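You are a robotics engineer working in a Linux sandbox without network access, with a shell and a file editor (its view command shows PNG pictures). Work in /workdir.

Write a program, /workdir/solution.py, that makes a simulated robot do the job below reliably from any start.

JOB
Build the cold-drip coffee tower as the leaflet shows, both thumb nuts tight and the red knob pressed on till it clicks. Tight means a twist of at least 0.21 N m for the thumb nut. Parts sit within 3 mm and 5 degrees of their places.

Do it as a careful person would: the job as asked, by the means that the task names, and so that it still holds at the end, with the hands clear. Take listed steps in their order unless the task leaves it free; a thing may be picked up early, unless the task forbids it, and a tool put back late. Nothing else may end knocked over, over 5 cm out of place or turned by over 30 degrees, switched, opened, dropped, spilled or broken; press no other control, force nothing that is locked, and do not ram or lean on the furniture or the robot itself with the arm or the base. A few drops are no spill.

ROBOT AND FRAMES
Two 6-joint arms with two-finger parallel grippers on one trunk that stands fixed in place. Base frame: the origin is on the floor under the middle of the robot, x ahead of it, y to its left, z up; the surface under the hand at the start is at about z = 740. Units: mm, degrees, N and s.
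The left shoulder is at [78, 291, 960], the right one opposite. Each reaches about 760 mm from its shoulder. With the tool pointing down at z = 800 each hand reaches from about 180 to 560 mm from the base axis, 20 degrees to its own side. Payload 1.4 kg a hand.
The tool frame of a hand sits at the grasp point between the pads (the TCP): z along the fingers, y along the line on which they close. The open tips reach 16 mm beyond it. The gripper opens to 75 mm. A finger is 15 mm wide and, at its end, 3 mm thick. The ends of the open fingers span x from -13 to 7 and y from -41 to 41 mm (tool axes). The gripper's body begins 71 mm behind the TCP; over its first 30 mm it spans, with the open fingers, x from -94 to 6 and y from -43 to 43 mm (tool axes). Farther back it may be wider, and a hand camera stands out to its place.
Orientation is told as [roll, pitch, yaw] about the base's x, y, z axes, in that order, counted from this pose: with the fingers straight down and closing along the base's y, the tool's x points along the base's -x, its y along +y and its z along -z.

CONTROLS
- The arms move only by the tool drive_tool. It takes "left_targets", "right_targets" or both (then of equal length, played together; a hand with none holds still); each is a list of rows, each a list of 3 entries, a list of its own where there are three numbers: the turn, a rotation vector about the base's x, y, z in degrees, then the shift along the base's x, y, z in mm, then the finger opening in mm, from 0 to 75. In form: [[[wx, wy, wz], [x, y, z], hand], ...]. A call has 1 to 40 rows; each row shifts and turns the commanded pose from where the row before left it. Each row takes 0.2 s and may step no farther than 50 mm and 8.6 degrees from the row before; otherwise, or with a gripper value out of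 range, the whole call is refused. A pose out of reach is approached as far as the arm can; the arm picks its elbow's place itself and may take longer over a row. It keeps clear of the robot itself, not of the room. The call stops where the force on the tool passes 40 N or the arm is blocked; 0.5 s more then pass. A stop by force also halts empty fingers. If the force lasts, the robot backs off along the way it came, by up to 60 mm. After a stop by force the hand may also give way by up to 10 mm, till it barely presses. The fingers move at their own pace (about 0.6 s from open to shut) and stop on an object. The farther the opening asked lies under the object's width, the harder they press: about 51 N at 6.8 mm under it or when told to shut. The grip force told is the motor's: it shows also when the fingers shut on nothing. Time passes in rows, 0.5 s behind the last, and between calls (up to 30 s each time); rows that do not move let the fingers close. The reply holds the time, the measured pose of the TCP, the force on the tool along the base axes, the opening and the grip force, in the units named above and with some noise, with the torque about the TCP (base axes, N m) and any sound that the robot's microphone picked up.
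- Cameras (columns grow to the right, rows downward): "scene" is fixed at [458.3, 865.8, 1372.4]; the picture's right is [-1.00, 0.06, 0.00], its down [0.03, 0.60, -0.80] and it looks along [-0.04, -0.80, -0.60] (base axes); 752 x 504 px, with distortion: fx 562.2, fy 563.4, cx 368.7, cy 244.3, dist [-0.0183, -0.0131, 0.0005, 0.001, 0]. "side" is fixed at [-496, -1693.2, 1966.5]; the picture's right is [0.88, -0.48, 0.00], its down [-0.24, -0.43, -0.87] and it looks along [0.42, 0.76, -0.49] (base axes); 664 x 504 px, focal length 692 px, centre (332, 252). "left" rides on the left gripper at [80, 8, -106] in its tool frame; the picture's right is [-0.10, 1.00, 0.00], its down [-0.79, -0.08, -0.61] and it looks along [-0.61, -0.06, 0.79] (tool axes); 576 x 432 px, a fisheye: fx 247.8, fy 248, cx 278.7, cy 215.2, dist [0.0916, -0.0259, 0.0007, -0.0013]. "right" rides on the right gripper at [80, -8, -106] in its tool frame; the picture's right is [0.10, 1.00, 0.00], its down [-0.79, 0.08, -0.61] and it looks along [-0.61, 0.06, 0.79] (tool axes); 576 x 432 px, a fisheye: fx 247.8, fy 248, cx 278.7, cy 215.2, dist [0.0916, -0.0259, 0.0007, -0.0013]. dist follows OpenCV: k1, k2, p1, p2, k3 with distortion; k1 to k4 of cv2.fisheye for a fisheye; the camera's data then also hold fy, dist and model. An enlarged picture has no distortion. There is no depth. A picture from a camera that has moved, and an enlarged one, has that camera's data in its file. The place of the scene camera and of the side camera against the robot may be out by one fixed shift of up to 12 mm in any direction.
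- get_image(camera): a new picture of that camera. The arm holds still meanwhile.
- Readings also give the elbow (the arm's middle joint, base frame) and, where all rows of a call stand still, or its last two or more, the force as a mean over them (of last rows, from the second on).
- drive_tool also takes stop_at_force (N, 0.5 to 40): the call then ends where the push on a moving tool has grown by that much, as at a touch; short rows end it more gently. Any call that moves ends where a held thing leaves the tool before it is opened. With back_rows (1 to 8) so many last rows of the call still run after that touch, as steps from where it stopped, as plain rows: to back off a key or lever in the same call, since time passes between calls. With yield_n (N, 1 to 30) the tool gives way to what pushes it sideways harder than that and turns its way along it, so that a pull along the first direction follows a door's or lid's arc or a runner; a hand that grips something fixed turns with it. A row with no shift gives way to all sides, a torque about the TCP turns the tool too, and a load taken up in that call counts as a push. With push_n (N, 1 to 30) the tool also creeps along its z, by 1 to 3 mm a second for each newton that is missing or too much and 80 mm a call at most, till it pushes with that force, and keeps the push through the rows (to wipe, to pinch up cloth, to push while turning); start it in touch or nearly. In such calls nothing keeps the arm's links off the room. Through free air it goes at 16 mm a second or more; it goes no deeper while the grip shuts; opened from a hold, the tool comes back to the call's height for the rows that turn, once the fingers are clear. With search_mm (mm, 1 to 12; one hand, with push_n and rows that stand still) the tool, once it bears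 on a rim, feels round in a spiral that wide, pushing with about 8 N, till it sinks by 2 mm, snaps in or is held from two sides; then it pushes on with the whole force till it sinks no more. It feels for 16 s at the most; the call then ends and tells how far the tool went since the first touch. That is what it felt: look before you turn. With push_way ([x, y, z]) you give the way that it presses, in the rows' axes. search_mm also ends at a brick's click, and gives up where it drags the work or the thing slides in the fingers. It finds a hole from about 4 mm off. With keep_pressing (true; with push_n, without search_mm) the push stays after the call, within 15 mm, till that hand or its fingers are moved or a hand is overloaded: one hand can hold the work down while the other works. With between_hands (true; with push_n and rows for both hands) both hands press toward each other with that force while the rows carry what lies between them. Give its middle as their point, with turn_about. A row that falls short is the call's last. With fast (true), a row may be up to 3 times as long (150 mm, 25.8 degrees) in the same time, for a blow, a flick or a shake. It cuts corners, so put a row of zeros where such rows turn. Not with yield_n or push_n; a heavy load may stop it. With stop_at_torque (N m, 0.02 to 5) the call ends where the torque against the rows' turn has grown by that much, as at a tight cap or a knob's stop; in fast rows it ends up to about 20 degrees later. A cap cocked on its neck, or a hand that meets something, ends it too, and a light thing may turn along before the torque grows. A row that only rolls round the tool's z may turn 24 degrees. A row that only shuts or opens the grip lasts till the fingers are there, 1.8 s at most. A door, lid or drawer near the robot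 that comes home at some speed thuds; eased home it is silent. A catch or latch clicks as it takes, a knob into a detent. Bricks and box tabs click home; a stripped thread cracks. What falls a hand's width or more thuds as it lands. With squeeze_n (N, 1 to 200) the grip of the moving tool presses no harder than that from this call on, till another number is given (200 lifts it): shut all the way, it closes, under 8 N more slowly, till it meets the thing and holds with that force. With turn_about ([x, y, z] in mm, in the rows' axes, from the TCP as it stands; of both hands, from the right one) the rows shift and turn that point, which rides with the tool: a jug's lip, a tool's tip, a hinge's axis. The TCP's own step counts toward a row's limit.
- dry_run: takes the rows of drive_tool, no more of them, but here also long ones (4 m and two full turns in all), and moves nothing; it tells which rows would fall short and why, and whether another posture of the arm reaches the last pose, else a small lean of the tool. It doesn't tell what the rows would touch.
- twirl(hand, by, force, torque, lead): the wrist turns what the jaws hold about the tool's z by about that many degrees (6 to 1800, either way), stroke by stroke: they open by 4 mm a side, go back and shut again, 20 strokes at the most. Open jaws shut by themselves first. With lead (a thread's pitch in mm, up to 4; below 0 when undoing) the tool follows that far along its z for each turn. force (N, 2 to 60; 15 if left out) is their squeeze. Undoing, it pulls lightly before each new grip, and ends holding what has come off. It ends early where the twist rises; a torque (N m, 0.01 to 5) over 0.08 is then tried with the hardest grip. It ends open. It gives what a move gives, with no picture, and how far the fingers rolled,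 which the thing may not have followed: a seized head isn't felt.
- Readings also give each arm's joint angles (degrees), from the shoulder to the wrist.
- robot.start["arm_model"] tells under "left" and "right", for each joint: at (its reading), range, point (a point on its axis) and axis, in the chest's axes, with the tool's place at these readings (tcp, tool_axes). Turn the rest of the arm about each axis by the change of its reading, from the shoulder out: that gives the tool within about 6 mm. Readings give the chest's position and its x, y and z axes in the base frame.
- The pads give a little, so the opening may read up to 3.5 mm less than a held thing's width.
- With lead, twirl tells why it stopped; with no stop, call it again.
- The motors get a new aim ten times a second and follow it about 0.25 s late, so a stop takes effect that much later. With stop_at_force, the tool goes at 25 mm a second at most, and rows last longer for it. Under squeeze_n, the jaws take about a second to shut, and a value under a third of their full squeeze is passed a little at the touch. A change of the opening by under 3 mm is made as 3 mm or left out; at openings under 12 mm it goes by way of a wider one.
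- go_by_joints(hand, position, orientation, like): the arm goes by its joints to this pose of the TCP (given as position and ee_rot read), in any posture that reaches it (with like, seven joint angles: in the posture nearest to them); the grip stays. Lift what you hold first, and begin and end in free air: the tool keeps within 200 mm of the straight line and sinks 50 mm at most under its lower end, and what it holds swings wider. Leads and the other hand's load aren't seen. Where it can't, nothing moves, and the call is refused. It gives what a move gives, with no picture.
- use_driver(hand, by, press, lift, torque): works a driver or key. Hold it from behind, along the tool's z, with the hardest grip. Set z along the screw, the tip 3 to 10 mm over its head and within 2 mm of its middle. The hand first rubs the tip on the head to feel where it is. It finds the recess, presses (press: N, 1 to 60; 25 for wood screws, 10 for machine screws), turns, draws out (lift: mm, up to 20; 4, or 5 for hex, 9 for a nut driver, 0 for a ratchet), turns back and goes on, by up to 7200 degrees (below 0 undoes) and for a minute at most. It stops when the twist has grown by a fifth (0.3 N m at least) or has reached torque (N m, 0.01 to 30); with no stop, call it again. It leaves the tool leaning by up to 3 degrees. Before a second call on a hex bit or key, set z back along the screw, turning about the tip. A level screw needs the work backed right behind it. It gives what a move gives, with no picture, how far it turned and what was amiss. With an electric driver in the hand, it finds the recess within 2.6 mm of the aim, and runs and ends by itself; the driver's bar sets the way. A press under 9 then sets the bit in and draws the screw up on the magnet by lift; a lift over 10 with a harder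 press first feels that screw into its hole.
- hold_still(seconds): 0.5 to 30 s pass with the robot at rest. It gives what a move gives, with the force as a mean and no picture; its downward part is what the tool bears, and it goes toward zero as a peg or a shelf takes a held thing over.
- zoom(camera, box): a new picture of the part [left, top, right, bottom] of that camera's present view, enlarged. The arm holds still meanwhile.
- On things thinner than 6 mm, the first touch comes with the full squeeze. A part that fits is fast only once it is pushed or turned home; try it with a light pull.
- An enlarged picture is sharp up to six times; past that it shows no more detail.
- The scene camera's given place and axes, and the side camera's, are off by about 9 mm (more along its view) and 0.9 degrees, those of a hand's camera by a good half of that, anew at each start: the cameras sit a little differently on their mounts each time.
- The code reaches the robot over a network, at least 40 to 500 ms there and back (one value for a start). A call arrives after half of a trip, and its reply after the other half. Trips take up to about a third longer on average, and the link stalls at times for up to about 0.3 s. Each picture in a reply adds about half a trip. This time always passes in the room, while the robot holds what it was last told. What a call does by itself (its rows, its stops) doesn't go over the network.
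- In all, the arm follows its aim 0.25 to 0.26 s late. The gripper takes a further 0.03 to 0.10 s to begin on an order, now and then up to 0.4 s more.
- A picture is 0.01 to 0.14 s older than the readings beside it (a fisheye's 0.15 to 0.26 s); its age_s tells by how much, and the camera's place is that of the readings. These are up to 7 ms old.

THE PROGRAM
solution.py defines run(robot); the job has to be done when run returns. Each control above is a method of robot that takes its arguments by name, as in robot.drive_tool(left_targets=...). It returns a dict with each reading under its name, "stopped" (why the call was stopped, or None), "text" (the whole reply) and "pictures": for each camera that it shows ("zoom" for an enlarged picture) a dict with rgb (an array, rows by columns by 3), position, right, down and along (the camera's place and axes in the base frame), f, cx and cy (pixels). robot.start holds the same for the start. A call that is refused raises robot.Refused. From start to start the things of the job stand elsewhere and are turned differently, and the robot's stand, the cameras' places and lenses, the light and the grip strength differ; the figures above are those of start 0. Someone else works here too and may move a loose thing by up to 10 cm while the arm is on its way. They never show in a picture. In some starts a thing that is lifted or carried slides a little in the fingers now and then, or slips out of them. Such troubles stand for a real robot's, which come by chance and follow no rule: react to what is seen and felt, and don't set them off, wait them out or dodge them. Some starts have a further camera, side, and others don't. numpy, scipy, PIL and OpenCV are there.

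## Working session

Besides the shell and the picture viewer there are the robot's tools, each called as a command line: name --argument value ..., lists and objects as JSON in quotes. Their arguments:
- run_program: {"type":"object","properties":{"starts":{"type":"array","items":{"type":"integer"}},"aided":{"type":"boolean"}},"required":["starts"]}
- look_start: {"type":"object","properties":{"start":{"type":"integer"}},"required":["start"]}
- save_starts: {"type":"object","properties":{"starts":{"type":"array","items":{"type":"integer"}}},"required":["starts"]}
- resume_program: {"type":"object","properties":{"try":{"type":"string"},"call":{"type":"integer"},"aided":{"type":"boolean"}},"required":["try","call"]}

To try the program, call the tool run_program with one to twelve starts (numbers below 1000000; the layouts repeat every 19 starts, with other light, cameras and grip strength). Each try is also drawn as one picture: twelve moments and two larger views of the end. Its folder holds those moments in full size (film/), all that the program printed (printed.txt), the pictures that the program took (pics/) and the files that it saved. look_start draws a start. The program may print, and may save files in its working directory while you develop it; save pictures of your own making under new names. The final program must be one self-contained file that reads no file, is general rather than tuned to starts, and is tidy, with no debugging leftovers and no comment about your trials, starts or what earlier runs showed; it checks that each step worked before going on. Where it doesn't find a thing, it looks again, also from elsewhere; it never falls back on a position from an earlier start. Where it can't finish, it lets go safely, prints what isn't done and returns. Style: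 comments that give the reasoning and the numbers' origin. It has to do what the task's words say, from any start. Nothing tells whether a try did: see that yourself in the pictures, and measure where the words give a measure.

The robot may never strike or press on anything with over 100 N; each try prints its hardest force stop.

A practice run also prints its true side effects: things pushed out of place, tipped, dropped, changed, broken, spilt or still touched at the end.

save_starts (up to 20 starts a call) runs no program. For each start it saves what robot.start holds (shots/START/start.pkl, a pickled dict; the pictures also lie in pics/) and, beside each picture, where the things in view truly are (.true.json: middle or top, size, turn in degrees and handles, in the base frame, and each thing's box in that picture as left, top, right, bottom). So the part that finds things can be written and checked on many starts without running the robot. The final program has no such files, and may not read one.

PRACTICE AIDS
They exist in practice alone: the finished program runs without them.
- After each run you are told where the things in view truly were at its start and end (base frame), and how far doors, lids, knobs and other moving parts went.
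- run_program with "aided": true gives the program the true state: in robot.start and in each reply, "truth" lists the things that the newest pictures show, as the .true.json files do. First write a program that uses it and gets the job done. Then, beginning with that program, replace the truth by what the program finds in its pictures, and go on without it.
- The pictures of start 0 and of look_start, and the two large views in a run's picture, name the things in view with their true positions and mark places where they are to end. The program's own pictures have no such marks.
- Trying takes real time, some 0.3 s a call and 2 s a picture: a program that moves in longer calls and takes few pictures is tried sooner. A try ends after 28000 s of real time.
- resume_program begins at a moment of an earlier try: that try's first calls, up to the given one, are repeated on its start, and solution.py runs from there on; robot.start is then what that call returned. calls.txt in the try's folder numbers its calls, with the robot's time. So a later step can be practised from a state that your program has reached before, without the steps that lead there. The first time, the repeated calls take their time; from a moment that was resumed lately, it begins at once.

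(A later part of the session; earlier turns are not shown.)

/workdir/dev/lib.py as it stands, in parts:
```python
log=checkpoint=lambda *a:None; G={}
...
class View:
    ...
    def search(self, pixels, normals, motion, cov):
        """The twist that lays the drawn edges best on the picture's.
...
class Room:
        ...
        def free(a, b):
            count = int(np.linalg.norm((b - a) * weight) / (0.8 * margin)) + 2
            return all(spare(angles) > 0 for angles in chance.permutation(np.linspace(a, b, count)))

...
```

```bash
cd /workdir; sed -n 1,172p dev/src/20_shapes.py
```

```text
# ---------------------------------------------------------------------------
# The things of the job. Sizes were measured in close-up pictures; each part's
# origin is the middle of its foot.
# ---------------------------------------------------------------------------

class Shape:
    """What a part looks like (circles, lines), what it hides (solids) and the room it takes."""

    def __init__(self, tubes=(), circles=(), underside=(), lines=(), slab=None, rounding=0, feet=0, glass=(),
                 leans=(0, 90, 180)):
        self.tubes = [Tube(*tube) for tube in tubes]
        self.circles, self.lines, self.solids = list(circles), list(lines), list(self.tubes)
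        self.underside = list(underside)            # circles that show only from below, and so tell up from down
        self.slab, self.rounding, self.lying = slab, rounding, self
        self.walls = self.tubes + [Tube(*tube) for tube in glass]
        self.leans = (0,) if slab else leans        # the angles at which it can come to rest on level ground
        # With one side on another thing it rests at a slant: these leans and spins sample all such ways.
        self.slants = ([(8, 0), (18, 0), (12, 90), (25, 90)] if slab else
                       [(lean, 0) for lean in range(15, min(max(leans) + 30, 180), 15) if lean not in leans])
        self.waist = max(self.walls, key=lambda wall: wall.radius * (wall.z1 - wall.z0), default=None)
        balls = [wall.balls() for wall in self.walls]
        if slab:
            x, y, z = np.divide(slab, (2, 2, 1)) - rounding
            self.corners = np.array(rectangle(-x, x, -y, y, feet + rounding, z))
            self.solids.append(Hull(self.corners))
            balls.append([(u, v, slab[2] - 2, 2) for u in np.linspace(2 - slab[0] / 2, slab[0] / 2 - 2, slab[0] // 10)
                          for v in np.linspace(2 - slab[1] / 2, slab[1] / 2 - 2, slab[1] // 10 + 1)])
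        self.balls = np.vstack(balls) if balls else np.zeros((0, 4))
        self.height = max([wall.z1 for wall in self.walls] + [slab[2] if slab else 0])
        self.radius = max(np.hypot(self.balls[:, 0], self.balls[:, 1]) + self.balls[:, 3], default=0)
        self.extent = np.hypot(self.radius, self.height / 2) + 2

    def resting(self, lean, spin=0):
        """The pose in which the part rests with its waist over the origin and its axis leaning toward x."""
        if lean == 0:
            return np.eye(4)
        R = rot((0, lean, 0)) @ rot((0, 0, spin))
        if self.slab:
            return pose((0, 0, -min(self.corners @ R[2])), R)
        lowest = min(R[2] @ (wall.radius, 0, z) for wall in self.walls for z in (wall.z0, wall.z1))
        return pose((-R[0, 2] * self.waist.middle, 0, -lowest), R)

    def shown(self, T):
        """The shape that the part shows at this pose."""
        return self.lying if 45 < lean_of(T) < 135 else self

    def slab_lines(self, eye):
        """A sharp slab shows all its level edges; a rounded one only its outline."""
        for i in range(8 if self.slab else 0):
            a, b = self.corners[i], self.corners[i // 4 * 4 + (i + 1) % 4]
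            outward = unit(np.cross(b - a, eye - a))
            sides = (self.corners - a) @ outward
            if not self.rounding or min(sides.max(), -sides.min()) < 1e-6:
                yield np.array([a, b]) - np.sign(sides.sum()) * self.rounding * outward

    def edges(self, eye, step):
        """Points about step mm apart on the edges that the eye sees, and their directions."""
        points, ways = [], []
        for radius, z, *x in self.circles + self.underside * bool(eye[2] < 0):
            count = int(max(10, 2 * np.pi * radius / step))
            points.append(ring(radius, z, *x, count=count))
            ways.append(np.cross((0, 0, 1), ring(1, 0, count=count)))
        for a, b in [*self.lines, *self.slab_lines(eye), *(line for tube in self.tubes for line in tube.outline(eye))]:
            way = np.subtract(b, a)
            count = int(max(2, np.linalg.norm(way) / step))
            points.append(a + np.outer((np.arange(count) + 0.5) / count, way))
            ways.append(np.tile(unit(way), (count, 1)))
        points, ways = np.vstack(points), np.vstack(ways)
        seen = ~self.hides(points, eye, -0.15)
        return points[seen], ways[seen]

    def hides(self, points, eye, swell):
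        hidden = np.zeros(len(points), bool)
        for solid in self.solids:
            hidden |= solid.hides(points, eye, swell)
        return hidden


def cap(spigot, bore):
    """A 56 mm flange on a 7 mm spigot, with 1 mm chamfers: shower disc, collar and lid."""
    return Shape(tubes=[(bore, 28, 7, 16), (bore + 1, 27, 16, 17), (bore, spigot, 0, 7)],
                 circles=[(28, 7), (28, 16), (27, 17), (bore + 1, 17), (bore, 16), (spigot, 0.7)],
                 underside=[(bore, 0), (spigot, 7)])


def vessel(neck, shoulder, height, band, leans, circles=()):
    """Clear glass shows faintly and hides nothing; the cameras go mostly by its coloured band."""
    radius, low, high = band
    shape = Shape(tubes=[(radius - 0.1, radius, low + 0.8, high - 0.8)],
                  circles=[(radius, low), (radius, high), *circles],
                  glass=[(neck - 3, neck, 0, shoulder), (25, 28, shoulder, height)], leans=leans)
    # The band looks the same either way round, so a lying vessel needs the outline of its glass as well.
    shape.lying = copy.copy(shape)
    shape.lying.tubes = shape.walls
    return shape


def spacer(height):
    return Shape(tubes=[(4.5, 9, 0, height)], leans=(0, 90),
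                 circles=[(radius, z) for radius in (9, 4.9) for z in (0.3, height - 0.3)])


SLAB, ROD, ROD_TOP = 18, 62, 224        # the base: its slab's top, rods from the middle, their top
LEAFLET_TOP = (170, 243)            # an A3 sheet leans back this far and stands this high
RACK_SLOTS = {"valve": 100, "short 1": 50, "short 2": 0, "long 1": -50, "long 2": -100}

# Polished rods mirror their surroundings at the very edge, so 8 mm ones look 7.6 mm thick.
SHAPES = {
    "base": Shape(slab=(170, 100, SLAB), rounding=2.5, feet=2,
                  tubes=[(29.6, 32.5, SLAB - 1, SLAB + 3.5)] + [(0, 3.8, SLAB, ROD_TOP - 1, x) for x in (-ROD, ROD)],
                  circles=[(radius, SLAB + z) for radius in (29.6, 32.5) for z in (0, 3.8)]
                  + [(2.8, ROD_TOP, x) for x in (-ROD, ROD)]),
    "shelf": Shape(slab=(160, 56, 12), circles=[(19.7, 12), (4.4, 12, -ROD), (4.4, 12, ROD)]),
    "long": spacer(100),
    "short": spacer(70),
    "carafe": vessel(28, 5, 74, (28.1, 39, 57.5), (0, 55, 72, 90, 180), [(28, 74), (25.5, 74), (25.5, 3.5)]),
    "cup": vessel(19.2, 26, 66, (28.4, 54, 64), (0, 52, 70, 90, 180)),
    "reservoir": vessel(14.4, 24, 78, (28.4, 64, 76), (0, 58, 74, 90, 180)),
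    "mesh": Shape(tubes=[(0, 24, 0, 3), (0, 3, 3, 18), (0, 6.5, 18, 27.5)],
                  circles=[(24, 0.2), (24, 3), (20, 3), (6.5, 18), (6, 28)], leans=(0, 125.5, 180)),
    "disc": cap(24.4, 3),
    "collar": cap(19.2, 15),
    "lid": cap(24.4, 4.6),
    "nut": Shape(tubes=[(4.5, 14, 4, 14), (4.5, 8.6, 0, 4)], circles=[(14, 14), (14, 4), (4.5, 14), (8.6, 0)],
                 underside=[(4.2, 1), (5.2, 0)]),
    "valve": Shape(tubes=[(0, 3.8, 0, 97)], circles=[(2.8, 98)], leans=(0, 90)),
    "knob": Shape(tubes=[(0, 12, 0, 13), (0, 11, 13, 14)], circles=[(12, 0), (12, 13), (11, 14)],
                  underside=[(4.5, 0)]),
    "rack": Shape(slab=(250, 64, 10), circles=[(11, 35, RACK_SLOTS["valve"])],      # a socket and four pegs
                  tubes=[(5, 11, 10, 35, x) if name == "valve" else (0, 3.5, 10, 30, x)
                         for name, x in RACK_SLOTS.items()]),
    "leaflet": Shape(lines=[((0, y, 2), (LEAFLET_TOP[0], y, LEAFLET_TOP[1])) for y in (-210, 210)]),
}
# Lit from above, the glass of a lying carafe shows as a grey body that hides its far side.
SHAPES["carafe"].lying = Shape(tubes=[(25, 28, 1, 74)], circles=[(28, 1), (28, 39), (28, 57.5), (28, 74), (25.5, 74)])

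# The leaflet's order, with each part's place on the base: x along the rods' line and the height of its
# foot. Its gates are the things that it has to pass, with the height at which the foot meets each.
Step = collections.namedtuple("Step", "x foot gates")
RODS = [("base", ROD_TOP)]
SHOULDERS = [("base", 212.5)]       # under their threads the rods get thicker, and a shelf's sharp holes catch there
STEPS = {
    "long 2": Step(ROD, SLAB, RODS),
    "long 1": Step(-ROD, SLAB, RODS),
    "carafe": Step(0, SLAB, [("base", 125), ("base", 22)]),       # at 125 the hand comes between the rods
    "shelf 1": Step(0, 118, RODS + SHOULDERS),
    "cup": Step(0, 104, [("shelf 1", 130)]),
    "mesh": Step(0, 133, [("cup", 170)]),
    "short 2": Step(ROD, 130, RODS),
    "short 1": Step(-ROD, 130, RODS),
    "disc": Step(0, 163, [("cup", 170)]),
    "shelf 2": Step(0, 200, RODS + SHOULDERS),
    "collar": Step(0, 205, [("shelf 2", 212)]),
    "nut 1": Step(ROD, 212, RODS),
    "nut 2": Step(-ROD, 212, RODS),
    "reservoir": Step(0, 198, [("collar", 222)]),
    "valve": Step(0, 202, [("reservoir", 276), ("reservoir", 225)]),
    "lid": Step(0, 269, [("valve", 300), ("reservoir", 276)]),
    "knob": Step(0, 290.2, [("valve", 300)]),
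}

# A finger's outline as its own camera sees it, in tool axes with y counted outward from the pad.
FINGER_OUTLINE = [(-48.5, 2.2, -32), (-36.9, 1.3, -20), (-17.5, 0, 1.4), (-4.8, 0, 15.4),
                  (5.5, 0, 15.4), (5.9, 2.7, 16), (6, 7.6, -11.6), (6.1, 12.6, -24)]


def fingers_shape(opening):
    outlines = [(np.array(FINGER_OUTLINE) + (0, opening / 2, 0)) * (1, side, 1) for side in (1, -1)]
    return Shape(lines=[line for outline in outlines for line in itertools.pairwise(outline)])
```

```bash
cd /workdir/dev; cat > q25.py <<'EOF'
import glob,re,sys,numpy as np
for d in sorted(sum([glob.glob(f'/workdir/runs/{r}_*') for r in sys.argv[1:]],[])):
    try: L=open(d+'/log.txt').read().splitlines()
    except: continue
    seq=[]; yaw=None; free=[]
    for l in L:
        m=re.search(r'sweep (\S+) (\S+) \[([^\]]*)\] (\S+) (\S+)',l)
        if m:
            a,b=float(m[1]),float(m[2]); f=np.array(m[3].split(),float)
            if 0<b-a<=4.01: seq.append((float(m[4]),f))
            elif b>a: free.append(float(m[4]))
        m=re.search(r'nut at \[([^\]]*)\] (\S+) (\S+)',l)
        if m:
            y=float(m[3])
            if seq:
                F=np.array([s[1] for s in seq])
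                print(d[-11:],f'x{float(m[1].split()[0]):+.0f} drag{np.median(free):.2f} spin{y-yaw:+5.1f}',' '.join(f'{s[0]*100:.0f}' for s in seq),'| lat',np.round(np.median(F[:,:2],axis=0),1),'z',np.round(F[[0,-1],2],1))
            seq=[]; yaw=y
        if 'DONE nut' in l: free=[]
EOF
python3 q25.py 040 041 042 043 050 | cut -c1-170
```

```text
043_start32 x+62 drag0.04 spin -0.1 13 22 25 30 35 | lat [-1.7  0.4] z [0.4 0.4]
043_start32 x-62 drag0.05 spin -0.1 19 28 28 38 | lat [ 1.1 -0.5] z [3.4 6.7]
043_start38 x+62 drag0.05 spin -0.1 12 31 34 | lat [-1.  -0.1] z [0.7 1.6]
043_start38 x-62 drag0.05 spin -0.0 13 24 25 32 37 | lat [-1.1 -1. ] z [3.3 2.8]
043_start42 x+62 drag0.04 spin -0.1 14 18 20 27 25 33 | lat [-1.1  1.1] z [1.7 0.5]
043_start42 x-62 drag0.05 spin +0.0 23 26 29 33 | lat [-0.1 -1.7] z [0.2 0.3]
043_start43 x+62 drag0.06 spin -0.1 14 21 17 27 31 28 33 | lat [-0.3  0.8] z [2.9 1.4]
043_start43 x-62 drag0.05 spin +0.1 12 13 17 22 26 26 34 35 | lat [ 0.3 -0.3] z [1.6 7.1]
043_start44 x+62 drag0.05 spin -1.2 13 14 15 24 27 30 35 | lat [-1.   0.9] z [3.5 0. ]
043_start44 x-62 drag0.06 spin -0.1 17 20 25 27 34 35 | lat [ 1.3 -0.6] z [1.4 0.3]
043_start48 x+62 drag0.05 spin -0.4 13 12 20 24 27 27 32 37 | lat [-0.5  0.6] z [2.8 1.2]
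043_start48 x-62 drag0.05 spin -0.1 32 50 | lat [ 0.  -1.8] z [1.7 0.7]
043_start50 x+62 drag0.04 spin -1.1 21 19 22 25 29 31 | lat [-1.8  0.7] z [0.2 0.1]
043_start50 x-62 drag0.04 spin -0.1 26 30 31 | lat [ 0.4 -1.5] z [2.3 0.2]
043_start54 x+62 drag0.04 spin -0.1 20 27 26 39 | lat [-0.2  0.9] z [4.  1.1]
043_start54 x-62 drag0.05 spin -0.1 12 13 13 22 21 26 35 42 | lat [ 0.  -0.4] z [1.4 4.5]
043_start58 x+62 drag0.05 spin -0.3 17 19 26 24 34 37 | lat [-2.3  1.1] z [2.7 1.7]
043_start58 x-62 drag0.05 spin +0.0 17 27 25 32 42 | lat [-0.7 -1.4] z [2.4 0.6]
050_start89 x+62 drag0.05 spin -0.3 24 32 41 | lat [-2.1  0.7] z [3.2 2.6]
050_start89 x-62 drag0.05 spin +0.0 19 23 32 38 | lat [-0.6 -0. ] z [5.  4.9]
050_start90 x+62 drag0.04 spin -0.4 23 28 30 34 | lat [-1.8  1. ] z [2.  5.3]
050_start90 x-62 drag0.04 spin -0.1 24 24 33 38 | lat [ 0.4 -1. ] z [5.7 2.9]
050_start91 x+62 drag0.04 spin -0.1 15 20 28 32 | lat [-1.1  0.2] z [0.9 0.5]
050_start91 x-62 drag0.04 spin +0.0 23 24 25 32 26 38 | lat [ 0.3 -1.1] z [4.  3.4]
050_start92 x+62 drag0.05 spin -0.4 14 21 18 22 23 36 38 | lat [-0.   0.6] z [3.1 1.4]
050_start92 x-62 drag0.06 spin -0.0 32 39 | lat [-0.3  0.5] z [5.6 0.6]
050_start93 x+62 drag0.05 spin -0.7 18 20 20 26 27 30 | lat [-1.1  1.2] z [0.  0.3]
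050_start93 x+62 drag0.05 spin -1.1 27 37 | lat [-0.8  1.6] z [0.4 0.3]
050_start93 x-62 drag0.04 spin -0.1 14 19 18 29 33 | lat [ 0.6 -1.8] z [5.7 3.5]
050_start94 x+62 drag0.04 spin -1.4 10 21 26 27 30 33 | lat [-2.2  0.3] z [0.7 0.2]
050_start94 x-62 drag0.05 spin -0.1 21 20 27 31 33 | lat [ 1.  -0.5] z [1.8 3.1]
050_start96 x+62 drag0.06 spin -0.1 31 33 | lat [-0.4  0.2] z [0.  3.6]
050_start96 x-62 drag0.05 spin -0.0 16 19 22 29 27 28 | lat [-1. -2.] z [3.5 3.8]
050_start96 x-62 drag0.05 spin -0.1 38 | lat [ 0.4 -0.2] z [5. 5.]
050_start97 x+62 drag0.05 spin -0.8 15 19 16 19 24 32 33 | lat [0.2 0.4] z [4.  3.1]
050_start97 x-62 drag0.05 spin -0.0 27 36 | lat [ 1.  -0.9] z [3.2 0. ]
050_start98 x+62 drag0.05 spin +0.0 14 18 12 14 13 19 13 12 17 21 15 14 13 18 17 | lat [-1.4 -2. ] z [4.4 0.6]
```

```bash
cd /workdir; ls; cmp solution.py dev/sol_v1.py && echo same_as_v1; wc -l solution.py; ls dev/src; wc -l dev/src/*; ls runs | tail -15
```

```text
__pycache__
dev
pics
runs
shots
solution.py
start0
same_as_v1
2753 solution.py
00_head.py
10_geometry.py
20_shapes.py
30_chain.py
40_vision.py
45_search.py
50_arm.py
60_room.py
65_survey.py
70_plan.py
72_looking.py
75_hands.py
80_tower.py
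    20 dev/src/00_head.py
   186 dev/src/10_geometry.py
   207 dev/src/20_shapes.py
   202 dev/src/30_chain.py
   180 dev/src/40_vision.py
   165 dev/src/45_search.py
   163 dev/src/50_arm.py
   286 dev/src/60_room.py
   165 dev/src/65_survey.py
   300 dev/src/70_plan.py
   238 dev/src/72_looking.py
   290 dev/src/75_hands.py
   503 dev/src/80_tower.py
  2905 total
048_start76
048_start77
048_start78
048_start79
049_start207
050_start89
050_start90
050_start91
050_start92
050_start93
050_start94
050_start95
050_start96
050_start97
050_start98
```

```bash
cd /workdir; cat dev/src/80_tower.py
```

```text
# ---------------------------------------------------------------------------
# Putting parts on the tower. The fits leave half a millimetre and the chamfers
# catch one more, so each entry is steered by both hands' cameras.
# ---------------------------------------------------------------------------

def measure_tower(cell, view, but=None):
    """Fit the tower as one piece. A poor fit may be the camera's fault, or the tower may have been shoved."""
    if view is None:
        return False
    base = cell.bodies["base"]
    parts = [body for body in cell.tower() if body.kind not in ("base", "mesh") and body is not but]
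    shifts = ((base, 0), (view.camera.parent, 4), (base, 4), (base, 15))
    return cell.remeasure(view, base, [functools.partial(who.doubt, mm, mm / 2) for who, mm in shifts], 0.5, parts)


class Fitting:
    """The held part on its way down through its gates."""

    DRIVEN = False      # whether the part needs more than its weight to go home
    ENTERED = 4         # mm under a gate at which the part is surely in; a rod's tip tapers over 3

    def __init__(self, arm, heading):
        self.arm, self.cell, self.body, self.heading = arm, arm.cell, arm.held, heading
        self.step, self.base = STEPS[self.body.name], arm.cell.bodies["base"]
        self.support = self.cell.bodies[self.step.gates[0][0]]
        self.waiting = self.tool(self.step.gates[0][1] + 20)

    def withdraw(self):
        """Lift the hand straight up, to where it waited over the first gate."""
        arm = self.arm
        arm.trust()
        arm.go(raised(arm.pose(), max(self.waiting[2, 3] - arm.pose()[2, 3], 0)), step=10, stop_at_force=GUARD)

    def axis(self, height):
        """The point, at this height over the table, on the axis of what the part is to go on or in."""
        foot = STEPS[self.support.name].foot if self.support is not self.base else 0
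        return carry(self.support.pose(), (self.step.x, 0, height - foot))

    def place(self, height):
        """The part's pose with its foot at this height on the axis."""
        return pose(self.axis(height), self.base.pose()[:3, :3])

    def tool(self, height):
        return self.arm.placing(self.place(height), self.heading)

    def foot(self):
        return self.body.pose()[:3, 3]

    def height(self):
        return (self.foot() - self.axis(0))[2]

    def frame(self, gate, wide=True):
        """Points round the gate and the part over it. A wide frame takes in both rods, as one alone is ambiguous."""
        radius, top = max(self.body.shape.radius + 8, 35), min(self.body.shape.height + 10, 70)
        rods = carry(self.base.pose(), rectangle(-ROD - 10, ROD + 10, -5, 5, min(gate, ROD_TOP) - 25))
        return np.vstack([ring(radius, z) + self.axis(gate) for z in (-25, 5, top)] + [rods] * wide)

    def inspect(self, gate, doubt=0.7):
        """Measure the part against the tower with both cameras."""
        self.base.doubt(0.6, 0.4)
        seen = False
        for arm in (self.cell.other(self.arm), self.arm):
            view = self.cell.closeup(arm, np.vstack([self.frame(gate, arm is not self.arm), self.body.bounds(5)]))
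            if measure_tower(self.cell, view):
                if self.support is not self.base:
                    self.cell.measure(view, self.support, most=4)
                seen |= measure_held(view, self.body, 0 if seen else doubt)
        log('inspect', self.foot() - self.axis(gate), 'lean', round(lean_of(self.body.pose()), 1), 'yaw', wrapped(yaw_of(self.body.pose()) - yaw_of(self.base.pose()), 180).round(1))
        if not seen:
            raise Trouble(f"the {self.body} is not as it should be in the fingers")

    def centre(self, target):
        """Bring the foot to this point. Each small move ends a little off by chance, so it may take a few."""
        for _ in range(5):
            miss = target - self.foot()
            if np.linalg.norm(miss * (1, 1, 0.3)) < 0.5:
                return
            self.arm.nudge(miss * 0.8, self.foot())
            log('centre', self.foot() - target)

    def square(self, gate):
        """Bring the part upright just over the gate, as the cameras see it. A degree moves a shelf's holes by 1 mm."""
        limit = 0.5 if self.body.shape.slab else 1.3
        for count in range(3):
            distance, angle = gap(self.arm.pose(), self.tool(gate + 4))
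            if distance < 4 and angle < limit + 0.3 * count:
                break
            self.arm.settle(self.tool(gate + 4), within=min(limit, 1), tries=2)
            self.inspect(gate)

    def enter(self, gate):
        """Take the foot through a gate. A part that lands on the rim is lifted again, never forced.

        The fits may err the same way each time, so further tries sway ever wider on their way down.
        A shelf has to find two holes at once, so it is also turned to and fro.
        """
        arm, enough = self.arm, min(self.ENTERED, max(2.2, gate - self.step.foot - 2))
        for count in range(8):
            if self.has_slid():
                raise Trouble(f"the {self.body} has slid in the fingers")
            self.square(gate)
            self.centre(self.axis(gate + 2))
            way = self.axis(gate - enough - 3) - self.foot()
            if count or self.body.shape.slab:
                arm.wriggle(way, self.foot(), min(1.5 + 0.3 * count, 3), 3.5 * bool(self.body.shape.slab))
            else:
                arm.nudge(way, self.foot(), stop_at_force=GUARD)
            log('down', self.foot() - self.axis(gate), self.arm.force)
            self.inspect(gate)
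            depth = gate - self.height()
            if depth > enough and np.linalg.norm(self.foot() - self.axis(gate - depth)) < 4:
                return
            arm.nudge((0, 0, enough + 7), self.foot())
            self.inspect(gate)
        raise Trouble(f"the {self.body} does not go in")

    def lower(self, height):
        """Go on down what guides the part, to this height.

        It has to be upright before it gets deep, or it jams. A jam bends the soft wrist and tips the tower
        well before the force shows it. So the hand goes down in stages, and back again if it lags in one.
        """
        arm = self.arm
        for _ in range(3):
            arm.trust()
            levels = np.linspace(self.height(), height, int(abs(self.height() - height) / 5) + 2)[1:]
            path = [arm.chain.tool(arm.solve(self.tool(level))) for level in levels]
            path[:1] = between(arm.aim, path[0], 5, 1.5)
            for first in range(0, len(path), 3):
                start = arm.aim
                stopped = self.cell.drive({arm: path[first:first + 3]}, stop_at_force=GUARD)["stopped"]
                log('lowering', self.foot() - self.axis(0), (arm.read - arm.aim)[:3, 3], arm.force)
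                if (stopped or (arm.read - arm.aim)[2, 3] > 7) and self.height() > height + 2.5:
                    self.cell.drive({arm: between(arm.aim, start, 5, 6)})
                    raise Trouble(f"the {self.body} sticks on its way down")
            if self.height() < height + 2.5:
                return

    def busy(self):
        """Poses that the working hand will pass through."""
        return [self.tool(height) for height in np.linspace(self.step.foot, self.step.gates[0][1] + 40, 4)]

    def post(self, gate, busy):
        """Send the other hand to watch the gate, or else out of the way."""
        other = self.cell.other(self.arm)
        if not watch(other, self.frame(gate, False), busy, self.arm.camera.pose()[:3, 3]):
            log('no observer')
            park(other)

    def pass_gates(self):
        for count, (name, gate) in enumerate(self.step.gates):
            if count:
                self.lower(gate + 6)
            self.support = self.cell.bodies[name]
            self.post(gate, self.busy())
            self.inspect(gate, 2 if count else 4)
            self.enter(gate)

    def has_slid(self):
        """Whether the part has slid so far in the fingers that the hand lacks the room or the reach to bring it home.

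        Each press on a rim turns it by a degree. The valve rod cannot be put down, but has ample room round it.
        """
        arm, heights = self.arm, np.linspace(self.step.foot + 4, self.step.gates[0][1] + 12, 8)
        poses, planned = [self.tool(z) for z in heights], [arm.grip.tool(self.place(z), self.heading) for z in heights]
        room = Room(arm, [self.body], alone=True)
        spare, meant = (min(room.clearance(T, arm.grip.width + 6) for T in each) for each in (poses, planned))
        stuck = spare < min(meant - 3, 0.5) or min(arm.leeway(arm.solve(T)) for T in poses) < 0
        log('slid?', np.round(gap(poses[0], planned[0]), 1), round(spare, 1), round(meant, 1), stuck)
        return self.body.kind != "valve" and (stuck or max(gap(poses[0], planned[0])) > 12)

    def seat(self):
        """Lower the part till it rests."""
        self.lower(self.step.foot + 2)
        for _ in range(3):
            self.arm.nudge(self.axis(self.step.foot - 2) - self.foot(), self.foot(), stop_at_force=6)
            log('seated', self.foot() - self.axis(self.step.foot), self.arm.force)
            if self.height() < self.step.foot + 0.7:
                break

    def rest(self):
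        """The part's place on its support."""
        return inverse(self.support.pose()) @ pose(self.axis(self.step.foot), self.support.pose()[:3, :3])

    def let_go(self):
        rise = max(self.step.gates[0][1] + 12 - self.step.foot, lift_of(self.body, self.arm.grip))
        self.base.doubt(0.5, 0.3)
        release(self.arm, self.support, self.rest(), np.full(6, 0.3), rise)

    def find(self):
        """Measure the loose part at its place with an open mind, if need be from a second side.

        It counts as lost if it is not about there.
        """
        cell, body, other, eye = self.cell, self.body, self.cell.other(self.arm), None
        self.base.doubt(0.6, 0.4)
        for _ in range(2):
            body.put(self.support, self.rest(), [1.5, 1.5, 3, 3, 3, 1])
            watch(other, body.bounds(5), [self.arm.pose()], eye)
            seen, eye = False, other.camera.pose()[:3, 3]
            for arm in (other, self.arm):
                view = cell.closeup(arm, np.vstack([self.frame(self.step.foot, arm is other), body.bounds(5)]))
                seen |= measure_tower(cell, view, but=body) and cell.measure(view, body, least=0.5) > 0
            log('check', seen, twist_between(self.rest(), body.relative()), np.sqrt(np.diag(cell.belief.cov)[body.slot]))
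            if seen and self.height() > self.step.foot - 3:     # a lower fit has taken the support for the part
                return True
        body.lose()
        return False

    def in_place(self):
        """The task's 3 mm and 5 degrees. What it sits in centres the part, so only height and lean can be wrong."""
        return self.height() < self.step.foot + 3 and lean_of(self.body.pose()) < 5

    def done(self):
        return self.find() and self.in_place()

    def regrip(self):
        """Take hold of the part again where it sits on the tower."""
        arm, body = self.arm, self.body
        T, lift = arm.grip.tool(self.place(self.height()), self.heading), lift_of(body, arm.grip)
        arm.jaws(gaping(arm.grip))
        arm.trust()
        arm.go(raised(T, lift), step=10, stop_at_force=GUARD)
        grasp(arm, body, arm.grip, inverse(body.pose()) @ T, (0, 0, -lift))

    def complete(self):
        """Finish the step, with the part held over its first gate or already on the tower."""
        if self.arm.held:
            self.pass_gates()
        elif self.DRIVEN or not self.in_place():
            self.regrip()
        if self.arm.held:
            self.seat()
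            self.let_go()
            if not self.done():
                raise Trouble(f"the {self.body} does not sit in its place")
        # A seated part has less play than its measurement has error, and that error would bias all later fits.
        self.body.put(self.support, self.rest(), [0.4, 0.4, 0.3, 0.4, 0.4, 0.4])


class Screwing(Fitting):
    """A thumb nut. The strokes are the program's own, as only it knows where the tool's axis truly is."""

    DRIVEN = True
    ENTERED = 2.5
    LEAD = 1.25 / 360   # mm per degree of the M8 thread
    START = 219.5       # the nut drops to this height before its thread takes
    FREE = 1950         # degrees that it surely turns freely, of the 2150 from there to the shelf
    TIGHT = 0.26        # N m; the task's 0.21 and 0.05 for the error of the readings. From 0.3 on the tower may spin.

    def __init__(self, arm, heading):
        super().__init__(arm, heading)
        room = Room(arm, [self.body], alone=True)

        def possible(heading):
            T = self.hand(heading, self.START)
            return arm.leeway(arm.solve(T)) > 1.2 and abs(arm.solve(T)[5]) < 110 and room.clearance(T, 38) > 2

        # A stroke runs clockwise seen from above, over 150 degrees at the most.
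        first = last = heading
        for _ in range(30):
            first += 5 * (first - last < 150 and possible(first + 5))
            last -= 5 * (first - last < 150 and possible(last - 5))
        self.first, self.span = first, max(first - last, 30)
        self.turned, self.drag, self.twists = 0, [0.03], [0, 0]
        log('stroke', first, last)

    def hand(self, heading, height):
        return self.arm.grip.tool(pose(self.axis(height)), heading)

    def sweep(self, start, end, press=0.0, rest=3):
        """Turn the hand about the rod between two points of the stroke. Returns whether nothing stopped it."""
        arm, turns = self.arm, np.linspace(start, end, int(abs(end - start) / 7.5) + 2)
        path = [arm.chain.tool(arm.solve(self.hand(self.first - turn, self.height() - press))) for turn in turns]
        reply = self.cell.drive({arm: between(arm.aim, path[0], 5, 6) + path[1:]}, rest)
        log('sweep', start, end, arm.force, arm.twist, arm.width)
        return not reply["stopped"]

    def go_back(self, end, turned):
        """Open at this point of the stroke, having turned so far; return to its beginning and measure the nut."""
        arm, cell = self.arm, self.cell
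        height = max(min(self.height(), self.START) - turned * self.LEAD, self.step.foot)
        self.turned += turned
        arm.held = None
        arm.jaws(38)
        self.body.put(self.base, pose((self.step.x, 0, height)), [0.2, 0.2, 0.5, 0.3, 0.3, 0.1])
        arm.trust()
        self.sweep(end, 0)
        self.base.doubt(0.6, 0.4)
        for each in (cell.other(arm), arm):
            view = cell.closeup(each, self.frame(ROD_TOP, each is not arm))
            if measure_tower(cell, view):
                cell.measure(view, self.body, least=0.5)
        log('nut at', self.body.relative()[:3, 3], self.turned, yaw_of(self.base.pose()))
        arm.settle(self.hand(self.first, self.height()), tries=2)

    def tight(self):
        """One reading of the twist scatters by 0.03 N m, so the two highest count."""
        return np.mean(sorted(self.twists)[-2:]) >= self.TIGHT

    def stroke(self, squeeze, step, patience):
        """Grip and turn by steps, till the twist has been up for so many of them. Returns whether it was."""
        arm, end, twists = self.arm, 0, [0]
        arm.jaws(0, squeeze_n=squeeze)
        if not arm.holds():
            arm.jaws(38)
            self.body.lose()
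            raise Trouble("the nut is not on its rod")
        # A twist that falls again means that the pads slip or the tower spins.
        while end < self.span and sum(twist > 0.1 for twist in twists) < patience and twists[-1] > max(twists) - 0.1:
            # For a second after a turn, the wrist's own friction still shows in the twist.
            last, end = end, min(end + step, self.span)
            if not self.sweep(last, end, *((2.5, 8) if squeeze == HARDEST else (1, 3))):
                break
            twists.append(arm.twist - np.median(self.drag))
            if twists[-1] < 0.1:
                self.drag.append(arm.twist)
            elif squeeze == HARDEST:
                self.twists.append(twists[-1])
                if self.tight():
                    break
        self.go_back(end, end)
        return max(twists) > 0.1

    def seat(self):
        """Run the nut down and tighten it. On the shelf, its twist grows by 0.017 N m per degree."""
        self.arm.nudge((0, 0, min(self.START - 1 - self.height(), 0)), self.foot(), stop_at_force=6)
        self.post(ROD_TOP, [self.hand(self.first - turn, self.START) for turn in np.linspace(0, self.span, 6)])
        self.go_back(self.first - self.heading, 0)
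        while self.turned < 1.6 * self.FREE:
            # Pads that slip on a seated nut soon walk off it, so the steps are short where it may be home.
            near = self.turned + self.span > self.FREE or self.height() - self.span * self.LEAD < self.step.foot + 1
            if self.stroke(SQUEEZE, 20 if near else self.span, 1) and near:
                break
        for _ in range(5):
            self.stroke(HARDEST, 4, 6)
            log('twist', np.round(sorted(self.twists)[-3:], 2), self.body.relative()[2, 3])
            if self.tight():
                return
        raise Trouble("the nut does not come tight")

    def let_go(self):
        self.arm.trust()
        self.arm.go(raised(self.arm.pose(), 30), step=10, rest=0)


class Pressing(Fitting):
    """The knob. It slides onto the valve rod freely but for the last 2 mm."""

    DRIVEN = True
    MOST = 33   # N; push fits need 30 at the most, and a call stops at 40

    def __init__(self, arm, heading):
        super().__init__(arm, heading)
        self.since = len(self.cell.sounds)

    def done(self):
        """The click is the proof. From then on the knob must not be lifted, as the valve rod would come along."""
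        return any(word in sound for sound in self.cell.sounds[self.since:] for word in ("snap", "click"))

    def seat(self):
        arm = self.arm
        self.lower(self.step.foot + 3)
        eased = raised(arm.aim, -2.5)
        for _ in range(30):
            if self.done() or arm.force[2] > self.MOST:
                break
            # The soft arm turns part of a push aside, which could tip the tower, so it gives way to that.
            stopped = arm.nudge((*np.clip(0.4 * arm.force[:2], -1.5, 1.5), -2), self.foot(), rest=3)["stopped"]
            log('press', arm.force, self.height())
            if stopped:
                eased = arm.aim
                break
        self.cell.drive({arm: between(arm.aim, eased, 5, 6)})


def way_onto(cell, name):
    """A step's place on the tower, and how high over it the part has to come in."""
    step = STEPS[name]
    return cell.bodies["base"].pose() @ pose((step.x, 0, step.foot)), step.gates[0][1] + 12 - step.foot


def mount_plan(cell, name):
    """The plan for this step, or None; and a function that plans it from any other start.

    Of two equal parts, the one that is easier to take gets the step's name.
    """
    (goal, rise), options = way_onto(cell, name), []
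    for body in cell.things():
        if body.kind == cell.bodies[name].kind and body not in cell.tower():
            planner = Planner(cell, body)
            plan = planner.best(body.pose(), goal, rise)
            options.append((plan.score if plan else -gap(body.pose(), goal)[0], plan, planner))
    _, plan, planner = max(options, key=lambda option: option[0])
    cell.rename(planner.body, name)
    return plan, lambda start: planner.best(start, goal, rise)


def fetch(cell, name):
    """Get the step's part into a hand that can take it to its place. Returns that arm and its heading there."""
    for arm in cell.arms:
        if arm.held:
            heading = stance(Room(arm, [arm.held], alone=True), arm.grip, *way_onto(cell, name), arm.grip.width + 6)[1]
            if heading is None:
                raise Trouble(f"the {arm.side} arm cannot take the {arm.held} to its place")
            return arm, heading
    for _ in range(4):
        plan, finish = mount_plan(cell, name)
        if plan:
            log('plan', name, round(plan.score, 1), plan.arm.side, plan[2:])
            take(plan.arm, cell.bodies[name], plan.grip, plan.take)
            return plan.arm, plan.give
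        if not relocate(cell, cell.bodies[name], finish=finish):
            make_room(cell, cell.bodies[name])
    raise Trouble(f"no arm can take the {cell.bodies[name]} to its place")


def mount(cell, name):
    """Put a part in its place. One that slips over the tower may well drop onto its place all the same."""
    arm, heading = fetch(cell, name)
    fitting = {"nut": Screwing, "knob": Pressing}.get(arm.held.kind, Fitting)(arm, heading)
    bring(arm, fitting.waiting, *fitting.busy())
    for tries_left in (2, 1, 0):
        try:
            return fitting.complete()
        except Trouble:
            log('TROUBLE fitting', __import__('sys').exception())
            fitting.withdraw()
            if not tries_left or (arm.held and fitting.has_slid()) or (fitting.body.lost and not fitting.find()):
                raise


# ---------------------------------------------------------------------------
# The job
# ---------------------------------------------------------------------------

def free_hands(cell):
    """Stand any held part on the table, the right way up. The valve rod cannot stand, so it stays in the hand."""
    for arm in cell.arms:
        if arm.held and arm.grip not in usual_grips(arm.held):
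            hand_over(arm)
    for arm in cell.arms:
        if arm.held and arm.held.kind != "valve":
            put_aside(arm)


def tidy(cell, name):
    """Before a step: find what is lost, right what has fallen, and have the bare base at its site."""
    free_hands(cell)
    for body in cell.bodies.values():
        if body.lost:
            seek(cell, body)
        for tries_left in range(6, -1, -1):
            if body.fallen() and (body.kind != "valve" or name == "valve"):
                if not tries_left:
                    raise Trouble(f"the {body} cannot be stood up")
                pick_up(cell, body)
                free_hands(cell)
    if len(cell.tower()) == 1 and not at_site(cell):
        move_base(cell)


def carry_out(cell, name):
    """Do one step. After a mishap, sort things out and begin it again, unless the same one keeps coming back."""
    mishaps = []
    while True:
        checkpoint(cell, name)  # dev
        try:
            tidy(cell, name)
            return mount(cell, name)
        except Trouble as trouble:
            log('TROUBLE', name, trouble)
            mishaps.append(str(trouble))
            if mishaps.count(str(trouble)) == 4 or len(mishaps) == 12 or cell.bodies[name] in cell.tower():
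                raise


def clear_away(arm):
    """Take the hand out of the way. A part that it still holds is put aside, or at least lowered till it touches."""
    with contextlib.suppress(Trouble):
        if arm.held:
            put_aside(arm)
    with contextlib.suppress(Trouble):
        if arm.held:
            drop = arm.held.middle()[2] - TABLE
            arm.trust()
            arm.go(raised(arm.pose(), -drop), step=5, stop_at_force=6)
            release(arm, None, arm.held.pose(), ON_TABLE, drop)
        park(arm)


def run(robot):
    cell, steps = Cell(robot), list(STEPS)
    try:
        survey(cell)
        while steps:
            carry_out(cell, steps[0])
            log('DONE', steps[0])
            steps.pop(0)
    except Trouble as trouble:
        print(f"Stopped: {trouble}. Not done: {', '.join(steps)}.")
    for arm in cell.arms:
        clear_away(arm)
```

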